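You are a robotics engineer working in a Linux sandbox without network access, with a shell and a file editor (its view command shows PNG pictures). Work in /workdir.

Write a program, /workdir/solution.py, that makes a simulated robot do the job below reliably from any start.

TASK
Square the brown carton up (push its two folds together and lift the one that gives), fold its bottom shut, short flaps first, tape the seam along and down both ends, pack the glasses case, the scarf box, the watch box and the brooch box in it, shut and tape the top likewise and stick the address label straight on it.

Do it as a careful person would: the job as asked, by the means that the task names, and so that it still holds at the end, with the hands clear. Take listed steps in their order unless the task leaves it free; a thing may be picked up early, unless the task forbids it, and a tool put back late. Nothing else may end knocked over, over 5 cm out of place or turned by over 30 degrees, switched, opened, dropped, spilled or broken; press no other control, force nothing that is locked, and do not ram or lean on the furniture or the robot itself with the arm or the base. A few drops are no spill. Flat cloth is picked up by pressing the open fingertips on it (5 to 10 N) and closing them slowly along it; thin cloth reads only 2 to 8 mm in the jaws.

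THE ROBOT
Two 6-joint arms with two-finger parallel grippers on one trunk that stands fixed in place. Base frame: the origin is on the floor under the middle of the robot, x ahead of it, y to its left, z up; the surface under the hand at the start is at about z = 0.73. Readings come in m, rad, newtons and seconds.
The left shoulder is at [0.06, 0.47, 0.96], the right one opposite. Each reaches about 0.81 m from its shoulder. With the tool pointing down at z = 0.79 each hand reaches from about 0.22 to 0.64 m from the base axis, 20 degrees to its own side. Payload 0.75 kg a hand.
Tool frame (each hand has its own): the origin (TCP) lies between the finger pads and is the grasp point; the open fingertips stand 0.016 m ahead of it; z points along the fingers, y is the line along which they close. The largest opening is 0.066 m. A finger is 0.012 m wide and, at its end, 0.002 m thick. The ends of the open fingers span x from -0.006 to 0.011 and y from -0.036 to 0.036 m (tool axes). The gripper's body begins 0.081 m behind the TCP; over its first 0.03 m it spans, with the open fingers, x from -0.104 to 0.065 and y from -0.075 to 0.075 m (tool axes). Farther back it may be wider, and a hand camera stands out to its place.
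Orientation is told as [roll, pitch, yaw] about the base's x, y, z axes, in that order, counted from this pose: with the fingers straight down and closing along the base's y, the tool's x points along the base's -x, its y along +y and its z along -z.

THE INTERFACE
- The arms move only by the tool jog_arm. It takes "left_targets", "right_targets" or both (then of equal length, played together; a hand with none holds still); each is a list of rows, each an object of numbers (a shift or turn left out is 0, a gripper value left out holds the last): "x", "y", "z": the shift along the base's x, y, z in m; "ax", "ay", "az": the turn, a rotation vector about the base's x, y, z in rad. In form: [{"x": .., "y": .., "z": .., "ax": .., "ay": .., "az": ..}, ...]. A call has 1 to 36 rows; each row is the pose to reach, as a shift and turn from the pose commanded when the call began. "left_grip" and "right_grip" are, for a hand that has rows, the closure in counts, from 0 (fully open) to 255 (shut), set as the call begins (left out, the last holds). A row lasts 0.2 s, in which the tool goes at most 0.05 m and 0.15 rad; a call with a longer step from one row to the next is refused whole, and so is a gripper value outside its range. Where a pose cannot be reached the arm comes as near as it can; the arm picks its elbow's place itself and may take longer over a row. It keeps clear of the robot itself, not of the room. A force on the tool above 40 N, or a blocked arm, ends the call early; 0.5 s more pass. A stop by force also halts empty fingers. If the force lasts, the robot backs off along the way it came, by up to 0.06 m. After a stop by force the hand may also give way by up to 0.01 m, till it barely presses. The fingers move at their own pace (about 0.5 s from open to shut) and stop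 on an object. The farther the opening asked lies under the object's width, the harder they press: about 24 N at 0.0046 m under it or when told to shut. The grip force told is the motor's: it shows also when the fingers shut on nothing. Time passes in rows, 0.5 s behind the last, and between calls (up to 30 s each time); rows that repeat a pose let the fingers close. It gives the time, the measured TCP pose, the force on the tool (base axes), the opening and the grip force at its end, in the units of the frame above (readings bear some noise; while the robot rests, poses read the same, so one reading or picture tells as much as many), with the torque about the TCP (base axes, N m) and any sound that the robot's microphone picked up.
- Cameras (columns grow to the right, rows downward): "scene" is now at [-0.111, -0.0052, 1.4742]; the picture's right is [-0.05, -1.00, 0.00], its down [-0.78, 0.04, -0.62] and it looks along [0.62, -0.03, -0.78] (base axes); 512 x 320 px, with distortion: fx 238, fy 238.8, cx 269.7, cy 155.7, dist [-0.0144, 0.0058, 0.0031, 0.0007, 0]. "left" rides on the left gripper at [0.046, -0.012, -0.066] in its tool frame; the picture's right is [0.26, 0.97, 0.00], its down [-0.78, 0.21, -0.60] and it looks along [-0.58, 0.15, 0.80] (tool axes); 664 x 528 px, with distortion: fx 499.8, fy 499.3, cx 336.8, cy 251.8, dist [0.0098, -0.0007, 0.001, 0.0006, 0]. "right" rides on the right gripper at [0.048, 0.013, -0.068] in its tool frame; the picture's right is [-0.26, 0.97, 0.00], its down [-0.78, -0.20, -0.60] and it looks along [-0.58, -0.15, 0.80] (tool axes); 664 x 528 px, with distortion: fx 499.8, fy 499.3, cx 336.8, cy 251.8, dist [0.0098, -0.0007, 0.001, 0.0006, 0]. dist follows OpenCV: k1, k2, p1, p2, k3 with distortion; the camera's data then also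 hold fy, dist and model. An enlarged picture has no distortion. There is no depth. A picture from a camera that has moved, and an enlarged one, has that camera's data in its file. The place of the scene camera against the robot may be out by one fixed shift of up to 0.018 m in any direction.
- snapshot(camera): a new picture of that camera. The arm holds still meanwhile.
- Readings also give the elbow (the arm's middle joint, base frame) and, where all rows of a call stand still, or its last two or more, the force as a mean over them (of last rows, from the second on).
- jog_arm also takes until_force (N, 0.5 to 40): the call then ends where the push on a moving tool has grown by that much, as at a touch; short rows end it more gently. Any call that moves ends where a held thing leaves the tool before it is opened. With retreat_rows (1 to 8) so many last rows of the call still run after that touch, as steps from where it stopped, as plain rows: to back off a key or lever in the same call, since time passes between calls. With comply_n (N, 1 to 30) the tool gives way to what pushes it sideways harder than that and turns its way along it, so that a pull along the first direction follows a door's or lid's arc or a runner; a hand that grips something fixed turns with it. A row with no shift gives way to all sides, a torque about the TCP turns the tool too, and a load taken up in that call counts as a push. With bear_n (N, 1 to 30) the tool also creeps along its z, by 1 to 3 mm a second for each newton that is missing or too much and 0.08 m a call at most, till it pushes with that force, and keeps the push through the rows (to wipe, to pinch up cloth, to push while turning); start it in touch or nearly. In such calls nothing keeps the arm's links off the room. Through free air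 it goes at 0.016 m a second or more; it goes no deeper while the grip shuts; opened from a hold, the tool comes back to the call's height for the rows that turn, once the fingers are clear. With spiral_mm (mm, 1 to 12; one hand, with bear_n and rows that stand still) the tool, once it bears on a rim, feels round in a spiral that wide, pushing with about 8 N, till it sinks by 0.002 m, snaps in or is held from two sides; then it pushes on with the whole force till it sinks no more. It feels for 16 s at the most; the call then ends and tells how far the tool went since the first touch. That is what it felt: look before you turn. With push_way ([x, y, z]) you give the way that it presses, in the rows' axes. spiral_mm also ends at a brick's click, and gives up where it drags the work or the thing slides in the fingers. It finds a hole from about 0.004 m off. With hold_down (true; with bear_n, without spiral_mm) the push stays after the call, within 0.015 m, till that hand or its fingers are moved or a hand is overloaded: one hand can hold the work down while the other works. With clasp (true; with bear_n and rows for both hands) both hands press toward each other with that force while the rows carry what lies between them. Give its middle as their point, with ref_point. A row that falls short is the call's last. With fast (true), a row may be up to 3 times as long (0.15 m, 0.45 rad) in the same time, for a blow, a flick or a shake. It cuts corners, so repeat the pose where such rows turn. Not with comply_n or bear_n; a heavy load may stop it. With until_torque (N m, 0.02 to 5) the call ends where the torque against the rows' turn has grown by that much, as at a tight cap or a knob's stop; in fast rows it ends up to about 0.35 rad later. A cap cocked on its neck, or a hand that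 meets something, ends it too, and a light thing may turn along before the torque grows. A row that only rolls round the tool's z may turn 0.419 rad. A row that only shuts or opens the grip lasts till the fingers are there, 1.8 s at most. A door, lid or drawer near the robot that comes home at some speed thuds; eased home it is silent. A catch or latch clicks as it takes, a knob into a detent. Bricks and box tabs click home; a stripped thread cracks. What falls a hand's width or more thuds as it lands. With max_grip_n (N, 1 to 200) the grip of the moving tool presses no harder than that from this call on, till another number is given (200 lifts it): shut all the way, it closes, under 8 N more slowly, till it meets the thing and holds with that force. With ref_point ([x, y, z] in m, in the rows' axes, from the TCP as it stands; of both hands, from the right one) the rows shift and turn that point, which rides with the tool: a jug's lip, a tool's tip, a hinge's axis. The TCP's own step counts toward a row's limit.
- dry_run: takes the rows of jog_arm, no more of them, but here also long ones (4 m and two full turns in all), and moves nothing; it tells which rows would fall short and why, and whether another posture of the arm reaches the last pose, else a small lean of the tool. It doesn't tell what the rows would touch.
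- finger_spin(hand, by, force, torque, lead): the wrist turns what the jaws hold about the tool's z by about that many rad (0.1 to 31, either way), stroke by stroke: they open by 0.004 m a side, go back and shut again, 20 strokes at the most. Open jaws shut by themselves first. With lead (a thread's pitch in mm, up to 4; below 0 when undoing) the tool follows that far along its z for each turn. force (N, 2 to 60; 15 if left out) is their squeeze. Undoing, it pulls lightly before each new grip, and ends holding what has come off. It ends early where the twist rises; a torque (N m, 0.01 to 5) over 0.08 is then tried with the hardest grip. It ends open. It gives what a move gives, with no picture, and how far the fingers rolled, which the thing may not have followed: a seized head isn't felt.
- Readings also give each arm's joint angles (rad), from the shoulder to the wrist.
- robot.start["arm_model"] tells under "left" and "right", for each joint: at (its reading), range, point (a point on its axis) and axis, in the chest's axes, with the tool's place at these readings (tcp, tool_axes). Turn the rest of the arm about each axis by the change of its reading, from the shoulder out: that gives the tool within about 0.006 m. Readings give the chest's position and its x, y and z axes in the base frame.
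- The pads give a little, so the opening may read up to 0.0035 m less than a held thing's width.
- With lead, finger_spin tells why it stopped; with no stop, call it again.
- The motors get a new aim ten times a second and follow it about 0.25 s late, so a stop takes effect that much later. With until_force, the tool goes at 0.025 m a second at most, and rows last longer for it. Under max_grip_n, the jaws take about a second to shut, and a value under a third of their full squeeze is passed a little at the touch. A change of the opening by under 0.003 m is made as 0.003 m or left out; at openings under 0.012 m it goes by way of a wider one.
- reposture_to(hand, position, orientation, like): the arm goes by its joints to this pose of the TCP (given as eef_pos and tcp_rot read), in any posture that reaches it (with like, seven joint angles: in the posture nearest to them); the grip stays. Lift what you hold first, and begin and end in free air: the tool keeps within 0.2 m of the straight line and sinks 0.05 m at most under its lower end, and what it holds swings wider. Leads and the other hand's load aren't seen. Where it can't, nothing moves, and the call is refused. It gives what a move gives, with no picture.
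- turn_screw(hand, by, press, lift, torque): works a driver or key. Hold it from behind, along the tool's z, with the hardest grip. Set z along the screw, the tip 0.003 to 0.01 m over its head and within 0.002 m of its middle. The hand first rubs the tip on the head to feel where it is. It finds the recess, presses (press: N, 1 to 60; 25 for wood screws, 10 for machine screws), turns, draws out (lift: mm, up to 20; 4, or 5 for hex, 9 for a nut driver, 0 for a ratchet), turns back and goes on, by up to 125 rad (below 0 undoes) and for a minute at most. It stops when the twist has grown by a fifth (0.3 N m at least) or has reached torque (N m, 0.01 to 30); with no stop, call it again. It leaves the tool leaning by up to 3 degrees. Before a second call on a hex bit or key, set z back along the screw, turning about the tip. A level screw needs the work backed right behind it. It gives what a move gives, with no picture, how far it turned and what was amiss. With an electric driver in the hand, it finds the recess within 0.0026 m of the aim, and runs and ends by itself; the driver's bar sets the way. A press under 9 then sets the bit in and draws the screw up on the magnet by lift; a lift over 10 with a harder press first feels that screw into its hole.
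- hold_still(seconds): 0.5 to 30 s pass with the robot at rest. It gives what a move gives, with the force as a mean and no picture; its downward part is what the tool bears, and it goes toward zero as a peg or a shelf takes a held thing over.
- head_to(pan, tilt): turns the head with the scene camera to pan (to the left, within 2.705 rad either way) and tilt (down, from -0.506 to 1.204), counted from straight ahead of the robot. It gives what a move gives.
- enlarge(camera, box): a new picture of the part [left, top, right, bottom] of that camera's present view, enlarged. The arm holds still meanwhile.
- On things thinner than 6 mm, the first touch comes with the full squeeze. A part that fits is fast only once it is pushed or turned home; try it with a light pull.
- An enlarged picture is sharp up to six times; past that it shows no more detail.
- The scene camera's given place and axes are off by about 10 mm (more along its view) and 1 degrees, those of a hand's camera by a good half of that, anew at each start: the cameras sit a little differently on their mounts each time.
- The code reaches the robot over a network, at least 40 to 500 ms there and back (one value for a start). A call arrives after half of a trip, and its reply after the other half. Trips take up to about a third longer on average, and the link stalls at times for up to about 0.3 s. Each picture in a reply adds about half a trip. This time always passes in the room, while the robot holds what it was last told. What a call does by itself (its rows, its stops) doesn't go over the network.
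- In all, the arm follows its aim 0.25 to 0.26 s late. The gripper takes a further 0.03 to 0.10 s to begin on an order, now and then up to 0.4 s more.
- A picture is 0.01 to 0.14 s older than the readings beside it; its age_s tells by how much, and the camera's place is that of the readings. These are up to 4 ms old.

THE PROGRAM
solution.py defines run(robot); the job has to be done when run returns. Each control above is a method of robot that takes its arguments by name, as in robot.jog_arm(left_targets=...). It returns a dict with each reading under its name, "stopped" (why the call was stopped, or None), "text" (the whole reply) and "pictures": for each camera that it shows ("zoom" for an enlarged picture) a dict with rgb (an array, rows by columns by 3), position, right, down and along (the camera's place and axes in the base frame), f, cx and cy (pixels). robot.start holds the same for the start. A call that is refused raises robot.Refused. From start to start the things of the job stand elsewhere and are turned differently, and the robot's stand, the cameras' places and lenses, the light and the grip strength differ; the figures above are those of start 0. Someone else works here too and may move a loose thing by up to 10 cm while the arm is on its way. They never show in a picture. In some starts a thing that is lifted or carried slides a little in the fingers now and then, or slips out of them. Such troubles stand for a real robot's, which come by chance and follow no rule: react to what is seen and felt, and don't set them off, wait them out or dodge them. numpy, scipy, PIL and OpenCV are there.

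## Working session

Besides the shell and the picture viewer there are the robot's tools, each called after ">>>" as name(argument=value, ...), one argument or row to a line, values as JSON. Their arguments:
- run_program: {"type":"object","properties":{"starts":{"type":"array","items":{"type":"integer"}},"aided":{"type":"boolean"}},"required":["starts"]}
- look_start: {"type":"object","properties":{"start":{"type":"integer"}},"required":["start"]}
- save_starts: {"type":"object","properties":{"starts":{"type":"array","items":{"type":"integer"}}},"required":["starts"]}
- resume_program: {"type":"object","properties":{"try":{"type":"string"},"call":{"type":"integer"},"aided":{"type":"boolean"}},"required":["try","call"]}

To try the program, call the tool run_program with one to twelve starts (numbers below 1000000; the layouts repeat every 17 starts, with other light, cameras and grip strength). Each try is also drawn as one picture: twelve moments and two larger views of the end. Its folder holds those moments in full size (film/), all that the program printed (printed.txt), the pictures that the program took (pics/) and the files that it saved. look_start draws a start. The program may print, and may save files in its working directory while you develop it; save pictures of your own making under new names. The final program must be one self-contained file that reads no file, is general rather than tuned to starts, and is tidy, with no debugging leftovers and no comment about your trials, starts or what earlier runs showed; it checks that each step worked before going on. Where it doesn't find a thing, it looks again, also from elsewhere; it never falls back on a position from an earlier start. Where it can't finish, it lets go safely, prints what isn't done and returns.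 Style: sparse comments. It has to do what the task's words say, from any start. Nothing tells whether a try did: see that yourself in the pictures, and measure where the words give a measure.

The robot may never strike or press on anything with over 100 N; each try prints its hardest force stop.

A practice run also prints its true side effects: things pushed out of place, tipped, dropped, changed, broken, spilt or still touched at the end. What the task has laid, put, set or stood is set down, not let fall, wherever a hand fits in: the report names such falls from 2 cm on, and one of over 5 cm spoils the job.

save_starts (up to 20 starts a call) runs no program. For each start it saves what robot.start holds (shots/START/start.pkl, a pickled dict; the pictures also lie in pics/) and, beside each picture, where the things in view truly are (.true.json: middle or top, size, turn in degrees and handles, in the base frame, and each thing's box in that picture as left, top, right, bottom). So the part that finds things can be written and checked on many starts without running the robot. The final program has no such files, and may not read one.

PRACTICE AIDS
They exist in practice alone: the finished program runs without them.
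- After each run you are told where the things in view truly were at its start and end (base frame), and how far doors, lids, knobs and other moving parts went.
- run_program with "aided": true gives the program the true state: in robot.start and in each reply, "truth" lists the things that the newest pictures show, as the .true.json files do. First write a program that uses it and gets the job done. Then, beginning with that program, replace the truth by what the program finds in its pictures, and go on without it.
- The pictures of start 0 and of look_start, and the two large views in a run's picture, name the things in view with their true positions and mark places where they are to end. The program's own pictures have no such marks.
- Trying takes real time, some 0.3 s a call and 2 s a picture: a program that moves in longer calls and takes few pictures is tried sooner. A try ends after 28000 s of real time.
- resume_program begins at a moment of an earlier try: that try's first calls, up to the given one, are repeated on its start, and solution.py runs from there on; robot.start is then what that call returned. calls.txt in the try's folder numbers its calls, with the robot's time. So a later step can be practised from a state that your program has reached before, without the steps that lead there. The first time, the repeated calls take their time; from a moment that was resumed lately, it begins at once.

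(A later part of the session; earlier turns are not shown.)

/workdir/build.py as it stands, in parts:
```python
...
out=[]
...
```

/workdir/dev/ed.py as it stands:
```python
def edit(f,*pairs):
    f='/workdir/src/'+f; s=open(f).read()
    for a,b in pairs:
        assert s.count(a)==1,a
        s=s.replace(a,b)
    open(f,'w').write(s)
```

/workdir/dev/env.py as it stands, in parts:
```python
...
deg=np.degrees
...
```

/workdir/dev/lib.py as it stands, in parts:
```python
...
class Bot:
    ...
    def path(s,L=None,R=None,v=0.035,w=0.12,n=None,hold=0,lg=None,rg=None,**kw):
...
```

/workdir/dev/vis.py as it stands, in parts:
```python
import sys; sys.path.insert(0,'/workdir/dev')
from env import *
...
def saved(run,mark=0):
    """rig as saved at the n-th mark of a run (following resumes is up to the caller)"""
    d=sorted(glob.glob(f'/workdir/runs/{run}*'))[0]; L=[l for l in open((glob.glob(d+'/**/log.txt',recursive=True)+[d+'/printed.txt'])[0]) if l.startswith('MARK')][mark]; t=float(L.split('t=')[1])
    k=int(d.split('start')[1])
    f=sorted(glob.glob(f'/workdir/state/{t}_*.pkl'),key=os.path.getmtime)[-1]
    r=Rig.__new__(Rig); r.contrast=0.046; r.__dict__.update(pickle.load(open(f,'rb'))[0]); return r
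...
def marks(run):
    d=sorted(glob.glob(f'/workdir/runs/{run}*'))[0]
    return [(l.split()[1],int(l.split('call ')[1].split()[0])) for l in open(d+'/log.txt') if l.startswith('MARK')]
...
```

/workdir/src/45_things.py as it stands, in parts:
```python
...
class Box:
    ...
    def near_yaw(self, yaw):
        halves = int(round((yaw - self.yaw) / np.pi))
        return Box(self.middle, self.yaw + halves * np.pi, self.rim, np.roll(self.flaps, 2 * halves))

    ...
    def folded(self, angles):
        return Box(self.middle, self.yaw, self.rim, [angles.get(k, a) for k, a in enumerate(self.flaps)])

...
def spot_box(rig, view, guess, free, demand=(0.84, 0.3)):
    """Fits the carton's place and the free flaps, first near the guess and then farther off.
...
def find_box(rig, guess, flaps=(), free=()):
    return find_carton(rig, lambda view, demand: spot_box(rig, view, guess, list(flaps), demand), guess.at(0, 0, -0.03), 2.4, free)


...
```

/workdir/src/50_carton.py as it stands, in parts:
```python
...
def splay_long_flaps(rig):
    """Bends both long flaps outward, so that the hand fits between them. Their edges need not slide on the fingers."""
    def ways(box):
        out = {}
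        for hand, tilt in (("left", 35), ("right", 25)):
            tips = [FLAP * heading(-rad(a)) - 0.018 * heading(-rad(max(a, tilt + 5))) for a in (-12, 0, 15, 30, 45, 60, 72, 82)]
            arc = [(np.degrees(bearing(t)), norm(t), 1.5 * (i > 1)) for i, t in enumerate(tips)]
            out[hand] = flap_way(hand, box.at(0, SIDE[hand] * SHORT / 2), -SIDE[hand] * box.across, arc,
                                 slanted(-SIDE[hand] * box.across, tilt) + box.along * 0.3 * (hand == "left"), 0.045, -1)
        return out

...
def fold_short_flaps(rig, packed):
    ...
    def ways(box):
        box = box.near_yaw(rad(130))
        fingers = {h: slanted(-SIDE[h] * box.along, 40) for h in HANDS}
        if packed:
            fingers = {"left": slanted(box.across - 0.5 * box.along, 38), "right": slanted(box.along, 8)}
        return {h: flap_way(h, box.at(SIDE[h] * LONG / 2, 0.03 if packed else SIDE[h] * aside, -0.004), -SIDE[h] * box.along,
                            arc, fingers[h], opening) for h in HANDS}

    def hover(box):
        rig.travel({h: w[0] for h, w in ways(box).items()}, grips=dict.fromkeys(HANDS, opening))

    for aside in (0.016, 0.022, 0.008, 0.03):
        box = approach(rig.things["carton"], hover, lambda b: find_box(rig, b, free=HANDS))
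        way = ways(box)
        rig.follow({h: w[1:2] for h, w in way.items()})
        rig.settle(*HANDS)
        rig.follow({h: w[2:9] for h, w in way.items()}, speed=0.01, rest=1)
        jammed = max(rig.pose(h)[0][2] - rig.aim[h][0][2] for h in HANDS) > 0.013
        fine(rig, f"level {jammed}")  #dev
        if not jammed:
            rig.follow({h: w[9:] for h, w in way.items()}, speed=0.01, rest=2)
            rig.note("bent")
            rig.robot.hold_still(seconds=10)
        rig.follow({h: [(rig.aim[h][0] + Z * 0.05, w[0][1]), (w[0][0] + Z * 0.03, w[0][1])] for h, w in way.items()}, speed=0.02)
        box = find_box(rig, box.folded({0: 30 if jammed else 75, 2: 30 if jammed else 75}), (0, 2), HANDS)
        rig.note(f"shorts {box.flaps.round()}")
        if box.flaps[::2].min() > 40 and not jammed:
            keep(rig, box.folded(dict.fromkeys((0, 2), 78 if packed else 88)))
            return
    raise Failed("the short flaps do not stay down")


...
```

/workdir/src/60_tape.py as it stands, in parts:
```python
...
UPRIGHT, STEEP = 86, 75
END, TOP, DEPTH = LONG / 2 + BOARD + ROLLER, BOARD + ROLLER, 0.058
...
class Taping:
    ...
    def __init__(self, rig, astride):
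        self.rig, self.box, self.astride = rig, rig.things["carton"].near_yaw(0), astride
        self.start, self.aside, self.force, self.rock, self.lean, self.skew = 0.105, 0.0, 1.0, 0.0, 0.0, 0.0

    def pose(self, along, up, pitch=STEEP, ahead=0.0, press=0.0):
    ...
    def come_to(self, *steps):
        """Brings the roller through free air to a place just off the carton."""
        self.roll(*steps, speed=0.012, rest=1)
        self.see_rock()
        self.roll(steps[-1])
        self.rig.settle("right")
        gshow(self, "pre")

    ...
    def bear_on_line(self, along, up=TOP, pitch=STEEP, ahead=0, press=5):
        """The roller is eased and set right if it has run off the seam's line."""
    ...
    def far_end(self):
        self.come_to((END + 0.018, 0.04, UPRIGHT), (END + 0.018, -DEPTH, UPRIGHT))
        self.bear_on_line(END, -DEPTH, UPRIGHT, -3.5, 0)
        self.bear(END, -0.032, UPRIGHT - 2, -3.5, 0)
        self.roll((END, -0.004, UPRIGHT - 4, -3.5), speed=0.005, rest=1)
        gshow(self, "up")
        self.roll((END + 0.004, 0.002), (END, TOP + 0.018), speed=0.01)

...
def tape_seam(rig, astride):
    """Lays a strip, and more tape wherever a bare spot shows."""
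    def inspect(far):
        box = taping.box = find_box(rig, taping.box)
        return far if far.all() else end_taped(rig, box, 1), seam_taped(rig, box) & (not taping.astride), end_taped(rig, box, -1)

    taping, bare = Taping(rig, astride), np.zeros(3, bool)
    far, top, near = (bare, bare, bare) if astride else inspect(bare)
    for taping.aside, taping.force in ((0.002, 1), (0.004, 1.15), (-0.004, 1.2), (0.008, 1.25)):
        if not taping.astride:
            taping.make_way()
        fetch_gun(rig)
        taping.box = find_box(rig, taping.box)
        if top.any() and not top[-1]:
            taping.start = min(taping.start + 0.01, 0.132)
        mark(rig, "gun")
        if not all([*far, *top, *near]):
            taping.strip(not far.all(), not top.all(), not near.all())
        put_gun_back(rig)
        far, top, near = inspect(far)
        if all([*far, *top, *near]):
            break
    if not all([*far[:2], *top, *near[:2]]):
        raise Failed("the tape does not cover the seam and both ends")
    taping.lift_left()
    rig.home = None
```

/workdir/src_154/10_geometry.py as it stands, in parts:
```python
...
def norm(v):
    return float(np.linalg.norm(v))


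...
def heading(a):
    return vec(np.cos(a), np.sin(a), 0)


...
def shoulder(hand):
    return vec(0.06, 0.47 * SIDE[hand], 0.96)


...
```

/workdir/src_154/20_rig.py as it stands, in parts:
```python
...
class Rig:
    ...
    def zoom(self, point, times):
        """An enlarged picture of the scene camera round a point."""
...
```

```bash
cd /workdir && cat > /tmp/e5.py <<'EOF'
import sys; sys.path.insert(0,'/workdir/dev')
from ed import edit
edit('50_carton.py',('''    def ways(box):
        box = box.near_yaw(rad(130))
''','''    def ways(box):
        aside, box = np.clip(0.01 + 0.055 * box.shear + extra * np.sign(box.shear), -0.005, 0.021), box.near_yaw(rad(130))
'''),
('''    for aside in (0.016, 0.022, 0.008, 0.03):''','''    for extra in (0, 0.004, 0.008, -0.004):'''),
('''        box = find_box(rig, box.folded({0: 30 if jammed else 75, 2: 30 if jammed else 75}), (0, 2), HANDS)
''','''        guess = box.folded(dict.fromkeys((0, 2), 30 if jammed else 75))
        if not packed:
            view = rig.zoom(box.at(0, 0, -0.03), 2.4)
            bent, upright = [spot_box(rig, view, b, [0, 2], (-1, -1)) for b in (guess, box.bent(10, 0))]
            guess = upright if upright.match > max(bent.match + 0.08, 0.84) and upright.shear < 0 else guess
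        box = find_box(rig, guess, (0, 2), HANDS)
'''))
EOF
python /tmp/e5.py; cat > dev/step.py <<'EOF'
import job,env
def run(robot):
    job.run(robot,upto=7)
EOF
python - <<'EOF'
import sys; sys.path.insert(0,'/workdir/dev')
from vis import *
for k in (150,153,156,157,158,159,160,161,162,163):
    run=f'154_start{k}'; ms=marks(run); i=[n for n,(a,c) in enumerate(ms) if a.startswith('5:')][0]; b=saved(run,i).things['carton'].near_yaw(0)
    print(k,b.middle,round(deg(b.yaw)),[round(norm((b.middle - heading(b.yaw + rad(a)) * 0.32 - shoulder("right"))[:2]),3) for a in (90,94,98)])
EOF
```

```text
150 [ 0.417 -0.169  0.   ] -23 [0.232, 0.253, 0.275]
153 [ 0.413 -0.165  0.   ] -22 [0.232, 0.252, 0.274]
156 [ 0.43  -0.172  0.   ] -22 [0.25, 0.271, 0.293]
157 [ 0.408 -0.164  0.   ] -23 [0.223, 0.244, 0.265]
158 [ 0.434 -0.168  0.   ] -24 [0.242, 0.263, 0.284]
159 [ 0.428 -0.167  0.   ] -23 [0.245, 0.265, 0.287]
160 [ 0.414 -0.164  0.   ] -21 [0.238, 0.259, 0.28]
161 [ 0.426 -0.165  0.   ] -21 [0.249, 0.27, 0.292]
162 [ 0.363 -0.142  0.   ] -33 [0.143, 0.156, 0.173]
163 [ 0.41  -0.166  0.   ] -23 [0.227, 0.248, 0.27]
```

```bash
cd /workdir && cat > /tmp/e6.py <<'EOF'
import sys; sys.path.insert(0,'/workdir/dev')
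from ed import edit
edit('60_tape.py',('''        self.come_to((END + 0.018, 0.04, UPRIGHT), (END + 0.018, -DEPTH, UPRIGHT))
        self.bear_on_line(END, -DEPTH, UPRIGHT, -3.5, 0)
''','''        self.come_to((END + 0.018, 0.04, UPRIGHT), (END + 0.018, -DEPTH - self.deeper, UPRIGHT))
        self.bear_on_line(END, -DEPTH - self.deeper, UPRIGHT, -3.5, 0)
'''),
('''        self.start, self.aside, self.force, self.rock, self.lean, self.skew = 0.105, 0.0, 1.0, 0.0, 0.0, 0.0
''','''        self.start, self.force = 0.105, 1.0
        self.aside = self.deeper = self.rock = self.lean = self.skew = 0.0
'''),
('''        if top.any() and not top[-1]:
''','''        taping.deeper = 0.007 * far.any()
        if top.any() and not top[-1]:
'''),
('''    """Lays a strip, and more tape wherever a bare spot shows."""''','''    """Lays a strip, and more tape wherever a bare spot shows. If a strip began too late, the next begins farther out."""'''))
EOF
python /tmp/e6.py; python build.py; python -m pyflakes solution.py 2>&1 | head; wc -l solution.py; grep -n "#dev\|note(\|mark(\|gshow\|fine(\|imwrite\|variant" solution.py; cp solution.py dev/solution_158.py; rm -rf src_158; cp -r src src_158; sed -n '/^def fold_short_flaps/,/^def slide/p;/^def tape_seam/,/^# Pack/p' solution.py
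```

```text
2578 lines
python3.13: No module named pyflakes
2578 solution.py
def fold_short_flaps(rig, packed):
    """Both short flaps at once, so that the carton stays put, and well past flat, so that they stay down.

    The open sleeve tends to shear under the push, which jams the flaps. Pushing a little off the middle holds it square."""
    depth, opening = (124, 0) if packed else (138, FULL)
    arc = [(-18, 0.11, 0) if packed else (-35, 0.075, 0), (-15, 0.055, 0)]
    arc += [(a, 0.045, 3) for a in range(0, depth - 4, 15)] + [(depth, 0.045, 5)]

    def ways(box):
        aside, box = np.clip(0.01 + 0.055 * box.shear + extra * np.sign(box.shear), -0.005, 0.021), box.near_yaw(rad(130))
        fingers = {h: slanted(-SIDE[h] * box.along, 40) for h in HANDS}
        if packed:
            fingers = {"left": slanted(box.across - 0.5 * box.along, 38), "right": slanted(box.along, 8)}
        return {h: flap_way(h, box.at(SIDE[h] * LONG / 2, 0.03 if packed else SIDE[h] * aside, -0.004), -SIDE[h] * box.along,
                            arc, fingers[h], opening) for h in HANDS}

    def hover(box):
        rig.travel({h: w[0] for h, w in ways(box).items()}, grips=dict.fromkeys(HANDS, opening))

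    for extra in (0, 0.004, 0.008, -0.004):
        box = approach(rig.things["carton"], hover, lambda b: find_box(rig, b, free=HANDS))
        way = ways(box)
        rig.follow({h: w[1:2] for h, w in way.items()})
        rig.settle(*HANDS)
        rig.follow({h: w[2:9] for h, w in way.items()}, speed=0.01, rest=1)
        jammed = max(rig.pose(h)[0][2] - rig.aim[h][0][2] for h in HANDS) > 0.013
        if not jammed:
            rig.follow({h: w[9:] for h, w in way.items()}, speed=0.01, rest=2)
            rig.robot.hold_still(seconds=10)
        rig.follow({h: [(rig.aim[h][0] + Z * 0.05, w[0][1]), (w[0][0] + Z * 0.03, w[0][1])] for h, w in way.items()}, speed=0.02)
        guess = box.folded(dict.fromkeys((0, 2), 30 if jammed else 75))
        if not packed:
            view = rig.zoom(box.at(0, 0, -0.03), 2.4)
            bent, upright = [spot_box(rig, view, b, [0, 2], (-1, -1)) for b in (guess, box.bent(10, 0))]
            guess = upright if upright.match > max(bent.match + 0.08, 0.84) and upright.shear < 0 else guess
        box = find_box(rig, guess, (0, 2), HANDS)
        if box.flaps[::2].min() > 40 and not jammed:
            keep(rig, box.folded(dict.fromkeys((0, 2), 78 if packed else 88)))
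            return
    raise Failed("the short flaps do not stay down")


def slide(rig, box, target, flap):
def tape_seam(rig, astride):
    """Lays a strip, and more tape wherever a bare spot shows. If a strip began too late, the next begins farther out."""
    def inspect(far):
        box = taping.box = find_box(rig, taping.box)
        return far if far.all() else end_taped(rig, box, 1), seam_taped(rig, box) & (not taping.astride), end_taped(rig, box, -1)

    taping, bare = Taping(rig, astride), np.zeros(3, bool)
    far, top, near = (bare, bare, bare) if astride else inspect(bare)
    for taping.aside, taping.force in ((0.002, 1), (0.004, 1.15), (-0.004, 1.2), (0.008, 1.25)):
        if not taping.astride:
            taping.make_way()
        fetch_gun(rig)
        taping.box = find_box(rig, taping.box)
        taping.deeper = 0.007 * far.any()
        if top.any() and not top[-1]:
            taping.start = min(taping.start + 0.01, 0.132)
        if not all([*far, *top, *near]):
            taping.strip(not far.all(), not top.all(), not near.all())
        put_gun_back(rig)
        far, top, near = inspect(far)
        if all([*far, *top, *near]):
            break
    if not all([*far[:2], *top, *near[:2]]):
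        raise Failed("the tape does not cover the seam and both ends")
    taping.lift_left()
    rig.home = None


# Packing
```

>>> run_program(
  starts=[164,165,166,167,168,169,170,171,172,173,174,175],
)

```text
start 164: the program ran to its end; ended at 1409 s after 659 calls; force stops 0; side effects: none; picture: runs/158_start164/film.png
truly, at the start (base frame, m): brown carton middle [0.487, -0.145, 0.732], turned -90.0 degrees; glasses case middle [0.448, 0.16, 0.748], turned 99.0 degrees; brown carton inside top [0.442, -0.145, 0.818], turned -90.0 degrees; scarf box middle [0.549, 0.12, 0.745], turned -71.0 degrees; watch box middle [0.34, 0.099, 0.75], turned -162.0 degrees; brooch box middle [0.35, 0.181, 0.744], turned 118.0 degrees; address label middle [0.65, 0.115, 0.805], turned -90.0 degrees; brown carton front bottom flap middle [0.393, -0.145, 0.732], turned to 0.0 degrees (shut 90.0, open 0.0); brown carton back bottom flap middle [0.393, -0.315, 0.742], turned to 0.0 degrees (shut 90.0, open 0.0); brown carton left bottom flap middle [0.397, -0.11, 0.739], turned to 0.0 degrees (shut 90.0, open 0.0); brown carton back wall middle [0.487, -0.315, 0.742], turned to 178.0 degrees (shut 90.0, open 0.0); brown carton left wall middle [0.487, -0.11, 0.739], turned to 2.0 degrees (shut 90.0, open 0.0); phone bridge middle [0.567, 0.295, 0.747], turned -90.0 degrees; light bar middle [0.567, 0.359, 0.752], turned 0.0 degrees; brown carton left top flap middle [0.577, -0.11, 0.739], turned to 0.0 degrees (shut 90.0, open 0.0); brown carton front top flap middle [0.581, -0.145, 0.732], turned to 0.0 degrees (shut 90.0, open 0.0)
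truly, at the end (base frame, m): brown carton middle [0.394, -0.228, 0.782], turned 153.0 degrees; scarf box middle [0.381, -0.167, 0.752], turned 154.0 degrees; address label middle [0.452, -0.106, 0.835], turned -115.0 degrees; battery pack middle [0.392, 0.49, 0.753], turned -86.0 degrees; purple turntable middle [0.382, 0.655, 0.739], turned -90.0 degrees; red tape gun middle [0.51, -0.564, 0.759], turned 8.0 degrees; side rail middle [0.567, 0.512, 0.747], turned -90.0 degrees; side rail middle [0.567, 0.462, 0.747], turned -90.0 degrees; light bar middle [0.567, 0.411, 0.752], turned 0.0 degrees; bar rest middle [0.567, 0.4, 0.736], turned -90.0 degrees; light bar middle [0.567, 0.359, 0.752], turned 0.0 degrees; orange t-shirt middle [0.59, -0.809, 0.76], its own corners (two of the hem, then the upper outer ends) [[0.603, -0.843, 0.737], [0.607, -0.816, 0.731], [0.675, -0.751, 0.731], [0.489, -0.837, 0.731]], the middle of its top edge [0.572, -0.765, 0.732], 21% lying open; phone bridge middle [0.567, 0.295, 0.747], turned -90.0 degrees
truly, parts that move: brown carton front bottom flap turns from 90 (shut) to 0 (open) degrees: 0 at the start, -1.3 to 90.3 on the way, 90 at the end; brown carton back bottom flap turns from 90 (shut) to 0 (open) degrees: 0 at the start, 0 to 90.3 on the way, 90 at the end; brown carton left bottom flap turns from 90 (shut) to 0 (open) degrees: 0 at the start, 0 to 147.6 on the way, 89.7 at the end; brown carton back wall turns from 90 (shut) to 0 (open) degrees: 178 at the start, 45 to 178 on the way, 92.2 at the end; brown carton left wall turns from 90 (shut) to 0 (open) degrees: 2 at the start, 2 to 135 on the way, 87.8 at the end; brown carton left top flap turns from 90 (shut) to 0 (open) degrees: 0 at the start, -1.4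 to 125.4 on the way, 90 at the end; brown carton front top flap turns from 90 (shut) to 0 (open) degrees: 0 at the start, -83.2 to 90.3 on the way, 90 at the end; brown carton right bottom flap turns from 90 (shut) to 0 (open) degrees: -0 at the start, -0 to 148 on the way, 89.7 at the end
The carton is packed, taped and labelled.

start 165: the program ran to its end; ended at 1143 s after 614 calls; force stops 0; side effects: none; picture: runs/158_start165/film.png
truly, at the start (base frame, m): brown carton middle [0.526, -0.181, 0.732], turned -92.0 degrees; glasses case middle [0.4, 0.048, 0.748], turned -96.0 degrees; brown carton inside top [0.481, -0.179, 0.818], turned -92.0 degrees; scarf box middle [0.484, 0.027, 0.745], turned -84.0 degrees; watch box middle [0.38, 0.186, 0.75], turned -165.0 degrees; brooch box middle [0.299, 0.089, 0.744], turned -105.0 degrees; address label middle [0.593, 0.072, 0.805], turned -73.0 degrees; brown carton front bottom flap middle [0.432, -0.178, 0.732], turned to 0.0 degrees (shut 90.0, open 0.0); brown carton left bottom flap middle [0.437, -0.143, 0.739], turned to 0.0 degrees (shut 90.0, open 0.0); brown carton back bottom flap middle [0.426, -0.347, 0.742], turned to 0.0 degrees (shut 90.0, open 0.0); brown carton left wall middle [0.527, -0.146, 0.739], turned to 2.0 degrees (shut 90.0, open 0.0); brown carton back wall middle [0.52, -0.351, 0.742], turned to 178.0 degrees (shut 90.0, open 0.0); brown carton left top flap middle [0.617, -0.149, 0.739], turned to 0.0 degrees (shut 90.0, open 0.0); brown carton front top flap middle [0.62, -0.184, 0.732], turned to 0.0 degrees (shut 90.0, open 0.0); phone bridge middle [0.517, 0.245, 0.747], turned -90.0 degrees; brown carton back top flap middle [0.613, -0.354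, 0.742], turned to 0.0 degrees (shut 90.0, open 0.0)
truly, at the end (base frame, m): brown carton middle [0.381, -0.246, 0.782], turned 154.0 degrees; scarf box middle [0.364, -0.184, 0.752], turned 154.0 degrees; address label middle [0.434, -0.128, 0.835], turned -116.0 degrees; battery pack middle [0.342, 0.44, 0.753], turned -86.0 degrees; purple turntable middle [0.332, 0.605, 0.739], turned -90.0 degrees; red tape gun middle [0.487, -0.601, 0.759], turned 7.0 degrees; side rail middle [0.517, 0.462, 0.747], turned -90.0 degrees; side rail middle [0.517, 0.412, 0.747], turned -90.0 degrees; light bar middle [0.517, 0.361, 0.752], turned 0.0 degrees; bar rest middle [0.517, 0.35, 0.736], turned -90.0 degrees; light bar middle [0.517, 0.309, 0.752], turned 0.0 degrees; orange t-shirt middle [0.54, -0.859, 0.76], its own corners (two of the hem, then the upper outer ends) [[0.554, -0.893, 0.737], [0.557, -0.866, 0.731], [0.625, -0.801, 0.731], [0.439, -0.887, 0.731]], the middle of its top edge [0.522, -0.815, 0.732], 21% lying open; phone bridge middle [0.517, 0.245, 0.747], turned -90.0 degrees
truly, parts that move: brown carton front bottom flap turns from 90 (shut) to 0 (open) degrees: 0 at the start, -0.6 to 90.3 on the way, 90 at the end; brown carton left bottom flap turns from 90 (shut) to 0 (open) degrees: 0 at the start, 0 to 147.7 on the way, 89.7 at the end; brown carton back bottom flap turns from 90 (shut) to 0 (open) degrees: 0 at the start, 0 to 90.3 on the way, 90 at the end; brown carton left wall turns from 90 (shut) to 0 (open) degrees: 2 at the start, 2 to 135 on the way, 88 at the end; brown carton back wall turns from 90 (shut) to 0 (open) degrees: 178 at the start, 45 to 178 on the way, 92 at the end; brown carton left top flap turns from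 90 (shut) to 0 (open) degrees: 0 at the start, 0 to 124.9 on the way, 90 at the end; brown carton front top flap turns from 90 (shut) to 0 (open) degrees: 0 at the start, -82.7 to 90.3 on the way, 90 at the end; brown carton back top flap turns from 90 (shut) to 0 (open) degrees: 0 at the start, -83.3 to 90.3 on the way, 90.2 at the end
The carton is packed, taped and labelled.

start 166: the program ran to its end; ended at 1369 s after 685 calls; force stops 0; side effects: none; picture: runs/158_start166/film.png
truly, at the start (base frame, m): brown carton middle [0.479, -0.192, 0.732], turned -76.0 degrees; glasses case middle [0.482, 0.044, 0.748], turned -85.0 degrees; brown carton inside top [0.436, -0.203, 0.818], turned -76.0 degrees; scarf box middle [0.558, 0.075, 0.745], turned -90.0 degrees; watch box middle [0.37, 0.037, 0.75], turned 113.0 degrees; brooch box middle [0.414, 0.268, 0.744], turned 5.0 degrees; address label middle [0.659, 0.137, 0.805], turned -87.0 degrees; brown carton back wall middle [0.521, -0.356, 0.742], turned to 178.0 degrees (shut 90.0, open 0.0); brown carton back bottom flap middle [0.43, -0.38, 0.742], turned to 0.0 degrees (shut 90.0, open 0.0); brown carton back top flap middle [0.612, -0.333, 0.742], turned to 0.0 degrees (shut 90.0, open 0.0); brown carton front bottom flap middle [0.388, -0.215, 0.732], turned to 0.0 degrees (shut 90.0, open 0.0); brown carton left wall middle [0.47, -0.158, 0.739], turned to 2.0 degrees (shut 90.0, open 0.0); brown carton left bottom flap middle [0.383, -0.18, 0.739], turned to 0.0 degrees (shut 90.0, open 0.0); brown carton front top flap middle [0.57, -0.169, 0.732], turned to 0.0 degrees (shut 90.0, open 0.0); brown carton left top flap middle [0.557, -0.136, 0.739], turned to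 0.0 degrees (shut 90.0, open 0.0); red tape gun middle [0.491, -0.566, 0.759], turned 9.0 degrees
truly, at the end (base frame, m): brown carton middle [0.384, -0.234, 0.782], turned 151.0 degrees; brown carton inside top [0.425, -0.158, 0.738], turned 151.0 degrees; scarf box middle [0.371, -0.175, 0.752], turned 152.0 degrees; address label middle [0.441, -0.124, 0.835], turned -118.0 degrees; battery pack middle [0.392, 0.49, 0.753], turned -86.0 degrees; purple turntable middle [0.382, 0.655, 0.739], turned -90.0 degrees; red tape gun middle [0.504, -0.578, 0.759], turned 8.0 degrees; side rail middle [0.567, 0.512, 0.747], turned -90.0 degrees; side rail middle [0.567, 0.462, 0.747], turned -90.0 degrees; light bar middle [0.567, 0.411, 0.752], turned 0.0 degrees; bar rest middle [0.567, 0.4, 0.736], turned -90.0 degrees; light bar middle [0.567, 0.359, 0.752], turned 0.0 degrees; orange t-shirt middle [0.59, -0.809, 0.76], its own corners (two of the hem, then the upper outer ends) [[0.603, -0.843, 0.737], [0.607, -0.816, 0.731], [0.675, -0.751, 0.731], [0.489, -0.837, 0.731]], the middle of its top edge [0.572, -0.765, 0.732], 21% lying open; phone bridge middle [0.567, 0.295, 0.747], turned -90.0 degrees
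truly, parts that move: brown carton back wall turns from 90 (shut) to 0 (open) degrees: 178 at the start, 45 to 178 on the way, 91.4 at the end; brown carton back bottom flap turns from 90 (shut) to 0 (open) degrees: 0 at the start, 0 to 90.3 on the way, 90 at the end; brown carton back top flap turns from 90 (shut) to 0 (open) degrees: 0 at the start, -86.7 to 90.3 on the way, 90.2 at the end; brown carton front bottom flap turns from 90 (shut) to 0 (open) degrees: 0 at the start, -0.7 to 90.3 on the way, 90 at the end; brown carton left wall turns from 90 (shut) to 0 (open) degrees: 2 at the start, 2 to 135 on the way, 88.6 at the end; brown carton left bottom flap turns from 90 (shut) to 0 (open) degrees: 0 at the start, -0.1 to 148.1 on the way, 89.7 at the end; brown carton front top flap turns from 90 (shut) to 0 (open) degrees: 0 at the start, -82.8 to 90.3 on the way, 90 at the end; brown carton left top flap turns from 90 (shut) to 0 (open) degrees: 0 at the start, -1.3 to 125.8 on the way, 90 at the end
The carton is packed, taped and labelled.

start 167: the program ran to its end; ended at 1185 s after 639 calls; force stops 0; side effects: none; picture: runs/158_start167/film.png
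truly, at the start (base frame, m): brown carton middle [0.446, -0.089, 0.732], turned -91.0 degrees; glasses case middle [0.403, 0.155, 0.748], turned -89.0 degrees; brown carton inside top [0.402, -0.088, 0.818], turned -91.0 degrees; scarf box middle [0.5, 0.124, 0.745], turned -100.0 degrees; watch box middle [0.316, 0.108, 0.75], turned 19.0 degrees; brooch box middle [0.373, 0.298, 0.744], turned 133.0 degrees; address label middle [0.637, 0.143, 0.805], turned -112.0 degrees; phone bridge middle [0.517, 0.345, 0.747], turned -90.0 degrees; light bar middle [0.517, 0.409, 0.752], turned 0.0 degrees; brown carton front bottom flap middle [0.352, -0.087, 0.732], turned to 0.0 degrees (shut 90.0, open 0.0); brown carton left bottom flap middle [0.357, -0.052, 0.739], turned to 0.0 degrees (shut 90.0, open 0.0); brown carton back bottom flap middle [0.349, -0.257, 0.742], turned to 0.0 degrees (shut 90.0, open 0.0); light bar middle [0.517, 0.461, 0.752], turned 0.0 degrees; bar rest middle [0.517, 0.45, 0.736], turned -90.0 degrees; brown carton left wall middle [0.447, -0.054, 0.739], turned to 2.0 degrees (shut 90.0, open 0.0); brown carton back wall middle [0.443, -0.259, 0.742], turned to 178.0 degrees (shut 90.0, open 0.0)
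truly, at the end (base frame, m): brown carton middle [0.396, -0.238, 0.782], turned 156.0 degrees; brown carton inside top [0.432, -0.159, 0.738], turned 156.0 degrees; scarf box middle [0.377, -0.174, 0.752], turned -24.0 degrees; address label middle [0.445, -0.121, 0.835], turned -115.0 degrees; battery pack middle [0.342, 0.54, 0.753], turned -86.0 degrees; side rail middle [0.517, 0.512, 0.747], turned -90.0 degrees; light bar middle [0.517, 0.461, 0.752], turned 0.0 degrees; side rail middle [0.517, 0.562, 0.747], turned -90.0 degrees; purple turntable middle [0.332, 0.705, 0.739], turned -90.0 degrees; light bar middle [0.517, 0.409, 0.752], turned 0.0 degrees; bar rest middle [0.517, 0.45, 0.736], turned -90.0 degrees; orange t-shirt middle [0.54, -0.759, 0.76], its own corners (two of the hem, then the upper outer ends) [[0.553, -0.793, 0.737], [0.557, -0.766, 0.731], [0.625, -0.701, 0.731], [0.439, -0.787, 0.731]], the middle of its top edge [0.522, -0.715, 0.732], 21% lying open; phone bridge middle [0.517, 0.345, 0.747], turned -90.0 degrees; red tape gun middle [0.544, -0.459, 0.759], turned 20.0 degrees
truly, parts that move: brown carton front bottom flap turns from 90 (shut) to 0 (open) degrees: 0 at the start, -1.8 to 90.3 on the way, 90 at the end; brown carton left bottom flap turns from 90 (shut) to 0 (open) degrees: 0 at the start, 0 to 148 on the way, 89.7 at the end; brown carton back bottom flap turns from 90 (shut) to 0 (open) degrees: 0 at the start, 0 to 90.3 on the way, 90 at the end; brown carton left wall turns from 90 (shut) to 0 (open) degrees: 2 at the start, 2 to 135 on the way, 87.9 at the end; brown carton back wall turns from 90 (shut) to 0 (open) degrees: 178 at the start, 45 to 178 on the way, 92.1 at the end; brown carton left top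 flap turns from 90 (shut) to 0 (open) degrees: 0 at the start, 0 to 124.9 on the way, 90 at the end; brown carton front top flap turns from 90 (shut) to 0 (open) degrees: 0 at the start, -81.9 to 90.3 on the way, 90 at the end; brown carton right bottom flap turns from 90 (shut) to 0 (open) degrees: -0 at the start, -0.1 to 148.1 on the way, 89.8 at the end
The carton is packed, taped and labelled.

start 168: the program ran to its end; ended at 1244 s after 620 calls; force stops 0; side effects: none; picture: runs/158_start168/film.png
truly, at the start (base frame, m): brown carton middle [0.487, -0.145, 0.732], turned -90.0 degrees; glasses case middle [0.453, 0.105, 0.748], turned -89.0 degrees; brown carton inside top [0.442, -0.145, 0.818], turned -90.0 degrees; scarf box middle [0.55, 0.125, 0.745], turned 77.0 degrees; watch box middle [0.379, 0.24, 0.75], turned 13.0 degrees; brooch box middle [0.364, 0.044, 0.744], turned -54.0 degrees; address label middle [0.65, 0.115, 0.805], turned -90.0 degrees; brown carton left bottom flap middle [0.397, -0.11, 0.739], turned to 0.0 degrees (shut 90.0, open 0.0); brown carton front bottom flap middle [0.393, -0.145, 0.732], turned to 0.0 degrees (shut 90.0, open 0.0); brown carton left wall middle [0.487, -0.11, 0.739], turned to 2.0 degrees (shut 90.0, open 0.0); brown carton back bottom flap middle [0.393, -0.315, 0.742], turned to 0.0 degrees (shut 90.0, open 0.0); brown carton back wall middle [0.487, -0.315, 0.742], turned to 178.0 degrees (shut 90.0, open 0.0); purple turntable middle [0.382, 0.655, 0.739], turned -90.0 degrees; brown carton left top flap middle [0.577, -0.11, 0.739], turned to 0.0 degrees (shut 90.0, open 0.0); brown carton front top flap middle [0.581, -0.145, 0.732], turned to 0.0 degrees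 (shut 90.0, open 0.0); slotted post middle [0.467, 0.89, 0.817], turned -90.0 degrees
truly, at the end (base frame, m): brown carton middle [0.396, -0.232, 0.782], turned 154.0 degrees; brown carton inside top [0.434, -0.154, 0.738], turned 154.0 degrees; scarf box middle [0.381, -0.173, 0.752], turned 155.0 degrees; address label middle [0.456, -0.114, 0.835], turned -114.0 degrees; battery pack middle [0.392, 0.49, 0.753], turned -86.0 degrees; purple turntable middle [0.382, 0.655, 0.739], turned -90.0 degrees; red tape gun middle [0.515, -0.569, 0.759], turned 11.0 degrees; side rail middle [0.567, 0.512, 0.747], turned -90.0 degrees; side rail middle [0.567, 0.462, 0.747], turned -90.0 degrees; light bar middle [0.567, 0.411, 0.752], turned 0.0 degrees; bar rest middle [0.567, 0.4, 0.736], turned -90.0 degrees; light bar middle [0.567, 0.359, 0.752], turned 0.0 degrees; orange t-shirt middle [0.59, -0.809, 0.76], its own corners (two of the hem, then the upper outer ends) [[0.603, -0.843, 0.737], [0.607, -0.816, 0.731], [0.675, -0.751, 0.731], [0.489, -0.837, 0.731]], the middle of its top edge [0.572, -0.765, 0.732], 21% lying open; phone bridge middle [0.567, 0.295, 0.747], turned -90.0 degrees
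truly, parts that move: brown carton left bottom flap turns from 90 (shut) to 0 (open) degrees: 0 at the start, 0 to 148.1 on the way, 89.7 at the end; brown carton front bottom flap turns from 90 (shut) to 0 (open) degrees: 0 at the start, -0.9 to 90.3 on the way, 90 at the end; brown carton left wall turns from 90 (shut) to 0 (open) degrees: 2 at the start, 2 to 135 on the way, 88.4 at the end; brown carton back bottom flap turns from 90 (shut) to 0 (open) degrees: 0 at the start, 0 to 90.3 on the way, 90 at the end; brown carton back wall turns from 90 (shut) to 0 (open) degrees: 178 at the start, 45 to 178 on the way, 91.6 at the end; brown carton left top flap turns from 90 (shut) to 0 (open) degrees: 0 at the start, -1.4 to 126.2 on the way, 90 at the end; brown carton front top flap turns from 90 (shut) to 0 (open) degrees: 0 at the start, -84.1 to 90.3 on the way, 90 at the end; brown carton right bottom flap turns from 90 (shut) to 0 (open) degrees: -0 at the start, -0 to 146.7 on the way, 89.7 at the end
The carton is packed, taped and labelled.

start 169: the program ran to its end; ended at 1133 s after 647 calls; force stops 0; side effects: none; picture: runs/158_start169/film.png
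truly, at the start (base frame, m): brown carton middle [0.487, -0.145, 0.732], turned -90.0 degrees; glasses case middle [0.426, 0.251, 0.748], turned -81.0 degrees; brown carton inside top [0.442, -0.145, 0.818], turned -90.0 degrees; scarf box middle [0.557, 0.106, 0.745], turned 91.0 degrees; watch box middle [0.367, 0.055, 0.75], turned -88.0 degrees; brooch box middle [0.339, 0.245, 0.744], turned 41.0 degrees; address label middle [0.65, 0.115, 0.805], turned -90.0 degrees; brown carton left bottom flap middle [0.397, -0.11, 0.739], turned to 0.0 degrees (shut 90.0, open 0.0); brown carton front bottom flap middle [0.393, -0.145, 0.732], turned to 0.0 degrees (shut 90.0, open 0.0); brown carton left wall middle [0.487, -0.11, 0.739], turned to 2.0 degrees (shut 90.0, open 0.0); brown carton back bottom flap middle [0.393, -0.315, 0.742], turned to 0.0 degrees (shut 90.0, open 0.0); brown carton back wall middle [0.487, -0.315, 0.742], turned to 178.0 degrees (shut 90.0, open 0.0); brown carton left top flap middle [0.577, -0.11, 0.739], turned to 0.0 degrees (shut 90.0, open 0.0); brown carton front top flap middle [0.581, -0.145, 0.732], turned to 0.0 degrees (shut 90.0, open 0.0); brown carton back top flap middle [0.581, -0.315, 0.742], turned to 0.0 degrees (shut 90.0, open 0.0); phone bridge middle [0.567, 0.295, 0.747], turned -90.0 degrees
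truly, at the end (base frame, m): brown carton middle [0.393, -0.227, 0.782], turned 155.0 degrees; scarf box middle [0.376, -0.163, 0.752], turned -24.0 degrees; address label middle [0.445, -0.11, 0.835], turned -114.0 degrees; battery pack middle [0.392, 0.49, 0.753], turned -86.0 degrees; purple turntable middle [0.382, 0.655, 0.739], turned -90.0 degrees; red tape gun middle [0.506, -0.563, 0.759], turned 9.0 degrees; side rail middle [0.567, 0.512, 0.747], turned -90.0 degrees; side rail middle [0.567, 0.462, 0.747], turned -90.0 degrees; light bar middle [0.567, 0.411, 0.752], turned 0.0 degrees; bar rest middle [0.567, 0.4, 0.736], turned -90.0 degrees; light bar middle [0.567, 0.359, 0.752], turned 0.0 degrees; orange t-shirt middle [0.59, -0.809, 0.76], its own corners (two of the hem, then the upper outer ends) [[0.603, -0.843, 0.737], [0.607, -0.816, 0.731], [0.675, -0.751, 0.731], [0.489, -0.837, 0.731]], the middle of its top edge [0.572, -0.765, 0.732], 21% lying open; phone bridge middle [0.567, 0.295, 0.747], turned -90.0 degrees
truly, parts that move: brown carton left bottom flap turns from 90 (shut) to 0 (open) degrees: 0 at the start, 0 to 144.9 on the way, 89.7 at the end; brown carton front bottom flap turns from 90 (shut) to 0 (open) degrees: 0 at the start, -1.5 to 90.3 on the way, 90 at the end; brown carton left wall turns from 90 (shut) to 0 (open) degrees: 2 at the start, 2 to 135 on the way, 87.9 at the end; brown carton back bottom flap turns from 90 (shut) to 0 (open) degrees: 0 at the start, 0 to 90.3 on the way, 90 at the end; brown carton back wall turns from 90 (shut) to 0 (open) degrees: 178 at the start, 45 to 178 on the way, 92.1 at the end; brown carton left top flap turns from 90 (shut) to 0 (open) degrees: 0 at the start, -0.7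 to 126.2 on the way, 90 at the end; brown carton front top flap turns from 90 (shut) to 0 (open) degrees: 0 at the start, -82.4 to 90.3 on the way, 90 at the end; brown carton back top flap turns from 90 (shut) to 0 (open) degrees: 0 at the start, -80.2 to 90.3 on the way, 90.2 at the end
The carton is packed, taped and labelled.

start 170: the program ran to its end; ended at 1105 s after 643 calls; force stops 0; side effects: none; picture: runs/158_start170/film.png
truly, at the start (base frame, m): brown carton middle [0.343, -0.168, 0.732], turned -78.0 degrees; glasses case middle [0.329, 0.08, 0.748], turned -64.0 degrees; brown carton inside top [0.299, -0.177, 0.818], turned -78.0 degrees; scarf box middle [0.525, -0.018, 0.745], turned -105.0 degrees; watch box middle [0.261, 0.271, 0.75], turned 138.0 degrees; brooch box middle [0.442, 0.182, 0.744], turned 65.0 degrees; address label middle [0.556, 0.182, 0.805], turned -104.0 degrees; brown carton left wall middle [0.336, -0.134, 0.739], turned to 2.0 degrees (shut 90.0, open 0.0); brown carton back wall middle [0.378, -0.334, 0.742], turned to 178.0 degrees (shut 90.0, open 0.0); brown carton front top flap middle [0.435, -0.149, 0.732], turned to 0.0 degrees (shut 90.0, open 0.0); brown carton left top flap middle [0.424, -0.115, 0.739], turned to 0.0 degrees (shut 90.0, open 0.0); brown carton front bottom flap middle [0.251, -0.187, 0.732], turned to 0.0 degrees (shut 90.0, open 0.0); brown carton left bottom flap middle [0.248, -0.152, 0.739], turned to 0.0 degrees (shut 90.0, open 0.0); brown carton back top flap middle [0.47, -0.315, 0.742], turned to 0.0 degrees (shut 90.0, open 0.0); brown carton back bottom flap middle [0.286, -0.354, 0.742], turned to 0.0 degrees (shut 90.0, open 0.0); phone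 bridge middle [0.467, 0.295, 0.747], turned -90.0 degrees
truly, at the end (base frame, m): brown carton middle [0.376, -0.233, 0.782], turned 152.0 degrees; scarf box middle [0.366, -0.169, 0.752], turned -28.0 degrees; brooch box middle [0.509, -0.162, 0.751], turned 151.0 degrees; address label middle [0.433, -0.121, 0.835], turned -118.0 degrees; battery pack middle [0.292, 0.49, 0.753], turned -86.0 degrees; side rail middle [0.467, 0.512, 0.747], turned -90.0 degrees; side rail middle [0.467, 0.462, 0.747], turned -90.0 degrees; purple turntable middle [0.282, 0.655, 0.739], turned -90.0 degrees; light bar middle [0.467, 0.411, 0.752], turned 0.0 degrees; bar rest middle [0.467, 0.4, 0.736], turned -90.0 degrees; light bar middle [0.467, 0.359, 0.752], turned 0.0 degrees; orange t-shirt middle [0.49, -0.809, 0.76], its own corners (two of the hem, then the upper outer ends) [[0.503, -0.843, 0.737], [0.507, -0.816, 0.731], [0.575, -0.751, 0.731], [0.389, -0.837, 0.731]], the middle of its top edge [0.472, -0.765, 0.732], 21% lying open; red tape gun middle [0.503, -0.513, 0.759], turned 15.0 degrees; phone bridge middle [0.467, 0.295, 0.747], turned -90.0 degrees
truly, parts that move: brown carton left wall turns from 90 (shut) to 0 (open) degrees: 2 at the start, 2 to 135 on the way, 87.9 at the end; brown carton back wall turns from 90 (shut) to 0 (open) degrees: 178 at the start, 45 to 178 on the way, 92.1 at the end; brown carton front top flap turns from 90 (shut) to 0 (open) degrees: 0 at the start, -84.1 to 90.3 on the way, 90 at the end; brown carton left top flap turns from 90 (shut) to 0 (open) degrees: 0 at the start, -0.2 to 126.2 on the way, 90 at the end; brown carton front bottom flap turns from 90 (shut) to 0 (open) degrees: 0 at the start, -0.3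 to 90.3 on the way, 90 at the end; brown carton left bottom flap turns from 90 (shut) to 0 (open) degrees: 0 at the start, 0 to 148.1 on the way, 89.7 at the end; brown carton back top flap turns from 90 (shut) to 0 (open) degrees: 0 at the start, -84.7 to 90.3 on the way, 90.2 at the end; brown carton back bottom flap turns from 90 (shut) to 0 (open) degrees: 0 at the start, 0 to 90.3 on the way, 90 at the end
The carton is packed, taped and labelled.

start 171: the program ran to its end; ended at 1307 s after 671 calls; force stops 0; side effects: none; picture: runs/158_start171/film.png
truly, at the start (base frame, m): brown carton middle [0.437, -0.145, 0.732], turned -90.0 degrees; glasses case middle [0.403, 0.105, 0.748], turned -89.0 degrees; brown carton inside top [0.392, -0.145, 0.818], turned -90.0 degrees; scarf box middle [0.487, 0.105, 0.745], turned -92.0 degrees; watch box middle [0.303, 0.233, 0.75], turned -132.0 degrees; brooch box middle [0.282, 0.145, 0.744], turned -100.0 degrees; address label middle [0.6, 0.115, 0.805], turned -90.0 degrees; brown carton left bottom flap middle [0.347, -0.11, 0.739], turned to 0.0 degrees (shut 90.0, open 0.0); brown carton front bottom flap middle [0.343, -0.145, 0.732], turned to 0.0 degrees (shut 90.0, open 0.0); brown carton left wall middle [0.437, -0.11, 0.739], turned to 2.0 degrees (shut 90.0, open 0.0); brown carton back bottom flap middle [0.343, -0.315, 0.742], turned to 0.0 degrees (shut 90.0, open 0.0); brown carton back wall middle [0.437, -0.315, 0.742], turned to 178.0 degrees (shut 90.0, open 0.0); phone bridge middle [0.517, 0.295, 0.747], turned -90.0 degrees; brown carton left top flap middle [0.527, -0.11, 0.739], turned to 0.0 degrees (shut 90.0, open 0.0); brown carton front top flap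 middle [0.531, -0.145, 0.732], turned to 0.0 degrees (shut 90.0, open 0.0); light bar middle [0.517, 0.359, 0.752], turned 0.0 degrees
truly, at the end (base frame, m): brown carton middle [0.39, -0.235, 0.782], turned 153.0 degrees; brown carton inside top [0.428, -0.158, 0.738], turned 153.0 degrees; scarf box middle [0.372, -0.171, 0.752], turned -26.0 degrees; address label middle [0.443, -0.12, 0.835], turned -117.0 degrees; battery pack middle [0.342, 0.49, 0.753], turned -86.0 degrees; purple turntable middle [0.332, 0.655, 0.739], turned -90.0 degrees; red tape gun middle [0.47, -0.563, 0.759], turned 8.0 degrees; side rail middle [0.517, 0.512, 0.747], turned -90.0 degrees; side rail middle [0.517, 0.462, 0.747], turned -90.0 degrees; light bar middle [0.517, 0.411, 0.752], turned 0.0 degrees; bar rest middle [0.517, 0.4, 0.736], turned -90.0 degrees; light bar middle [0.517, 0.359, 0.752], turned 0.0 degrees; orange t-shirt middle [0.54, -0.809, 0.76], its own corners (two of the hem, then the upper outer ends) [[0.553, -0.843, 0.737], [0.557, -0.816, 0.731], [0.625, -0.751, 0.731], [0.439, -0.837, 0.731]], the middle of its top edge [0.522, -0.765, 0.732], 21% lying open; phone bridge middle [0.517, 0.295, 0.747], turned -90.0 degrees
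truly, parts that move: brown carton left bottom flap turns from 90 (shut) to 0 (open) degrees: 0 at the start, 0 to 147.7 on the way, 89.7 at the end; brown carton front bottom flap turns from 90 (shut) to 0 (open) degrees: 0 at the start, -1.7 to 90.3 on the way, 90 at the end; brown carton left wall turns from 90 (shut) to 0 (open) degrees: 2 at the start, 2 to 135 on the way, 88.2 at the end; brown carton back bottom flap turns from 90 (shut) to 0 (open) degrees: 0 at the start, 0 to 90.3 on the way, 90 at the end; brown carton back wall turns from 90 (shut) to 0 (open) degrees: 178 at the start, 45 to 178 on the way, 91.8 at the end; brown carton left top flap turns from 90 (shut) to 0 (open) degrees: 0 at the start, 0 to 126.2 on the way, 90 at the end; brown carton front top flap turns from 90 (shut) to 0 (open) degrees: 0 at the start, -83.1 to 90.3 on the way, 90 at the end; brown carton right bottom flap turns from 90 (shut) to 0 (open) degrees: -0 at the start, -0 to 148 on the way, 89.7 at the end
Packing on: stopped in row 5 (right hand): the held thing left the tool; the commanded pose is now the measured one
Packing on: stopped in row 5 (left hand): the held thing left the tool; the commanded pose is now the measured one
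The carton is packed, taped and labelled.

start 172: the program ran to its end; ended at 1418 s after 723 calls; force stops 0; side effects: none; picture: runs/158_start172/film.png
truly, at the start (base frame, m): brown carton middle [0.438, -0.085, 0.732], turned -83.0 degrees; glasses case middle [0.473, 0.186, 0.748], turned -87.0 degrees; brown carton inside top [0.393, -0.09, 0.818], turned -83.0 degrees; scarf box middle [0.594, 0.141, 0.745], turned 84.0 degrees; watch box middle [0.358, 0.124, 0.75], turned -149.0 degrees; brooch box middle [0.435, 0.317, 0.744], turned -166.0 degrees; address label middle [0.686, 0.183, 0.805], turned -101.0 degrees; brown carton left bottom flap middle [0.344, -0.061, 0.739], turned to 0.0 degrees (shut 90.0, open 0.0); brown carton front bottom flap middle [0.344, -0.096, 0.732], turned to 0.0 degrees (shut 90.0, open 0.0); brown carton left wall middle [0.433, -0.05, 0.739], turned to 2.0 degrees (shut 90.0, open 0.0); brown carton back bottom flap middle [0.364, -0.265, 0.742], turned to 0.0 degrees (shut 90.0, open 0.0); brown carton back wall middle [0.458, -0.254, 0.742], turned to 178.0 degrees (shut 90.0, open 0.0); brown carton left top flap middle [0.523, -0.04, 0.739], turned to 0.0 degrees (shut 90.0, open 0.0); brown carton front top flap middle [0.531, -0.074, 0.732], turned to 0.0 degrees (shut 90.0, open 0.0); brown carton back top flap middle [0.551, -0.243, 0.742], turned to 0.0 degrees (shut 90.0, open 0.0); phone bridge middle [0.567, 0.345, 0.747], turned -90.0 degrees
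truly, at the end (base frame, m): brown carton middle [0.386, -0.236, 0.782], turned 155.0 degrees; scarf box middle [0.369, -0.179, 0.752], turned 157.0 degrees; address label middle [0.444, -0.121, 0.835], turned -116.0 degrees; battery pack middle [0.392, 0.54, 0.753], turned -86.0 degrees; purple turntable middle [0.382, 0.705, 0.739], turned -90.0 degrees; side rail middle [0.567, 0.512, 0.747], turned -90.0 degrees; light bar middle [0.567, 0.461, 0.752], turned 0.0 degrees; side rail middle [0.567, 0.562, 0.747], turned -90.0 degrees; light bar middle [0.567, 0.409, 0.752], turned 0.0 degrees; bar rest middle [0.567, 0.45, 0.736], turned -90.0 degrees; phone bridge middle [0.567, 0.345, 0.747], turned -90.0 degrees; orange t-shirt middle [0.59, -0.759, 0.76], its own corners (two of the hem, then the upper outer ends) [[0.603, -0.793, 0.737], [0.607, -0.766, 0.731], [0.675, -0.701, 0.731], [0.489, -0.787, 0.731]], the middle of its top edge [0.572, -0.715, 0.732], 21% lying open; red tape gun middle [0.533, -0.445, 0.759], turned 24.0 degrees
truly, parts that move: brown carton left bottom flap turns from 90 (shut) to 0 (open) degrees: 0 at the start, 0 to 147.7 on the way, 89.7 at the end; brown carton front bottom flap turns from 90 (shut) to 0 (open) degrees: 0 at the start, -0.4 to 90.3 on the way, 90 at the end; brown carton left wall turns from 90 (shut) to 0 (open) degrees: 2 at the start, 2 to 135 on the way, 87.9 at the end; brown carton back bottom flap turns from 90 (shut) to 0 (open) degrees: 0 at the start, 0 to 90.3 on the way, 90 at the end; brown carton back wall turns from 90 (shut) to 0 (open) degrees: 178 at the start, 45 to 178 on the way, 92.1 at the end; brown carton left top flap turns from 90 (shut) to 0 (open) degrees: 0 at the start, -1.3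 to 126.2 on the way, 90 at the end; brown carton front top flap turns from 90 (shut) to 0 (open) degrees: 0 at the start, -84.6 to 90.3 on the way, 90 at the end; brown carton back top flap turns from 90 (shut) to 0 (open) degrees: 0 at the start, -79.6 to 90.3 on the way, 90.3 at the end
The carton is packed, taped and labelled.

start 173: the program ran to its end; ended at 1387 s after 686 calls; force stops 0; side effects: none; picture: runs/158_start173/film.png
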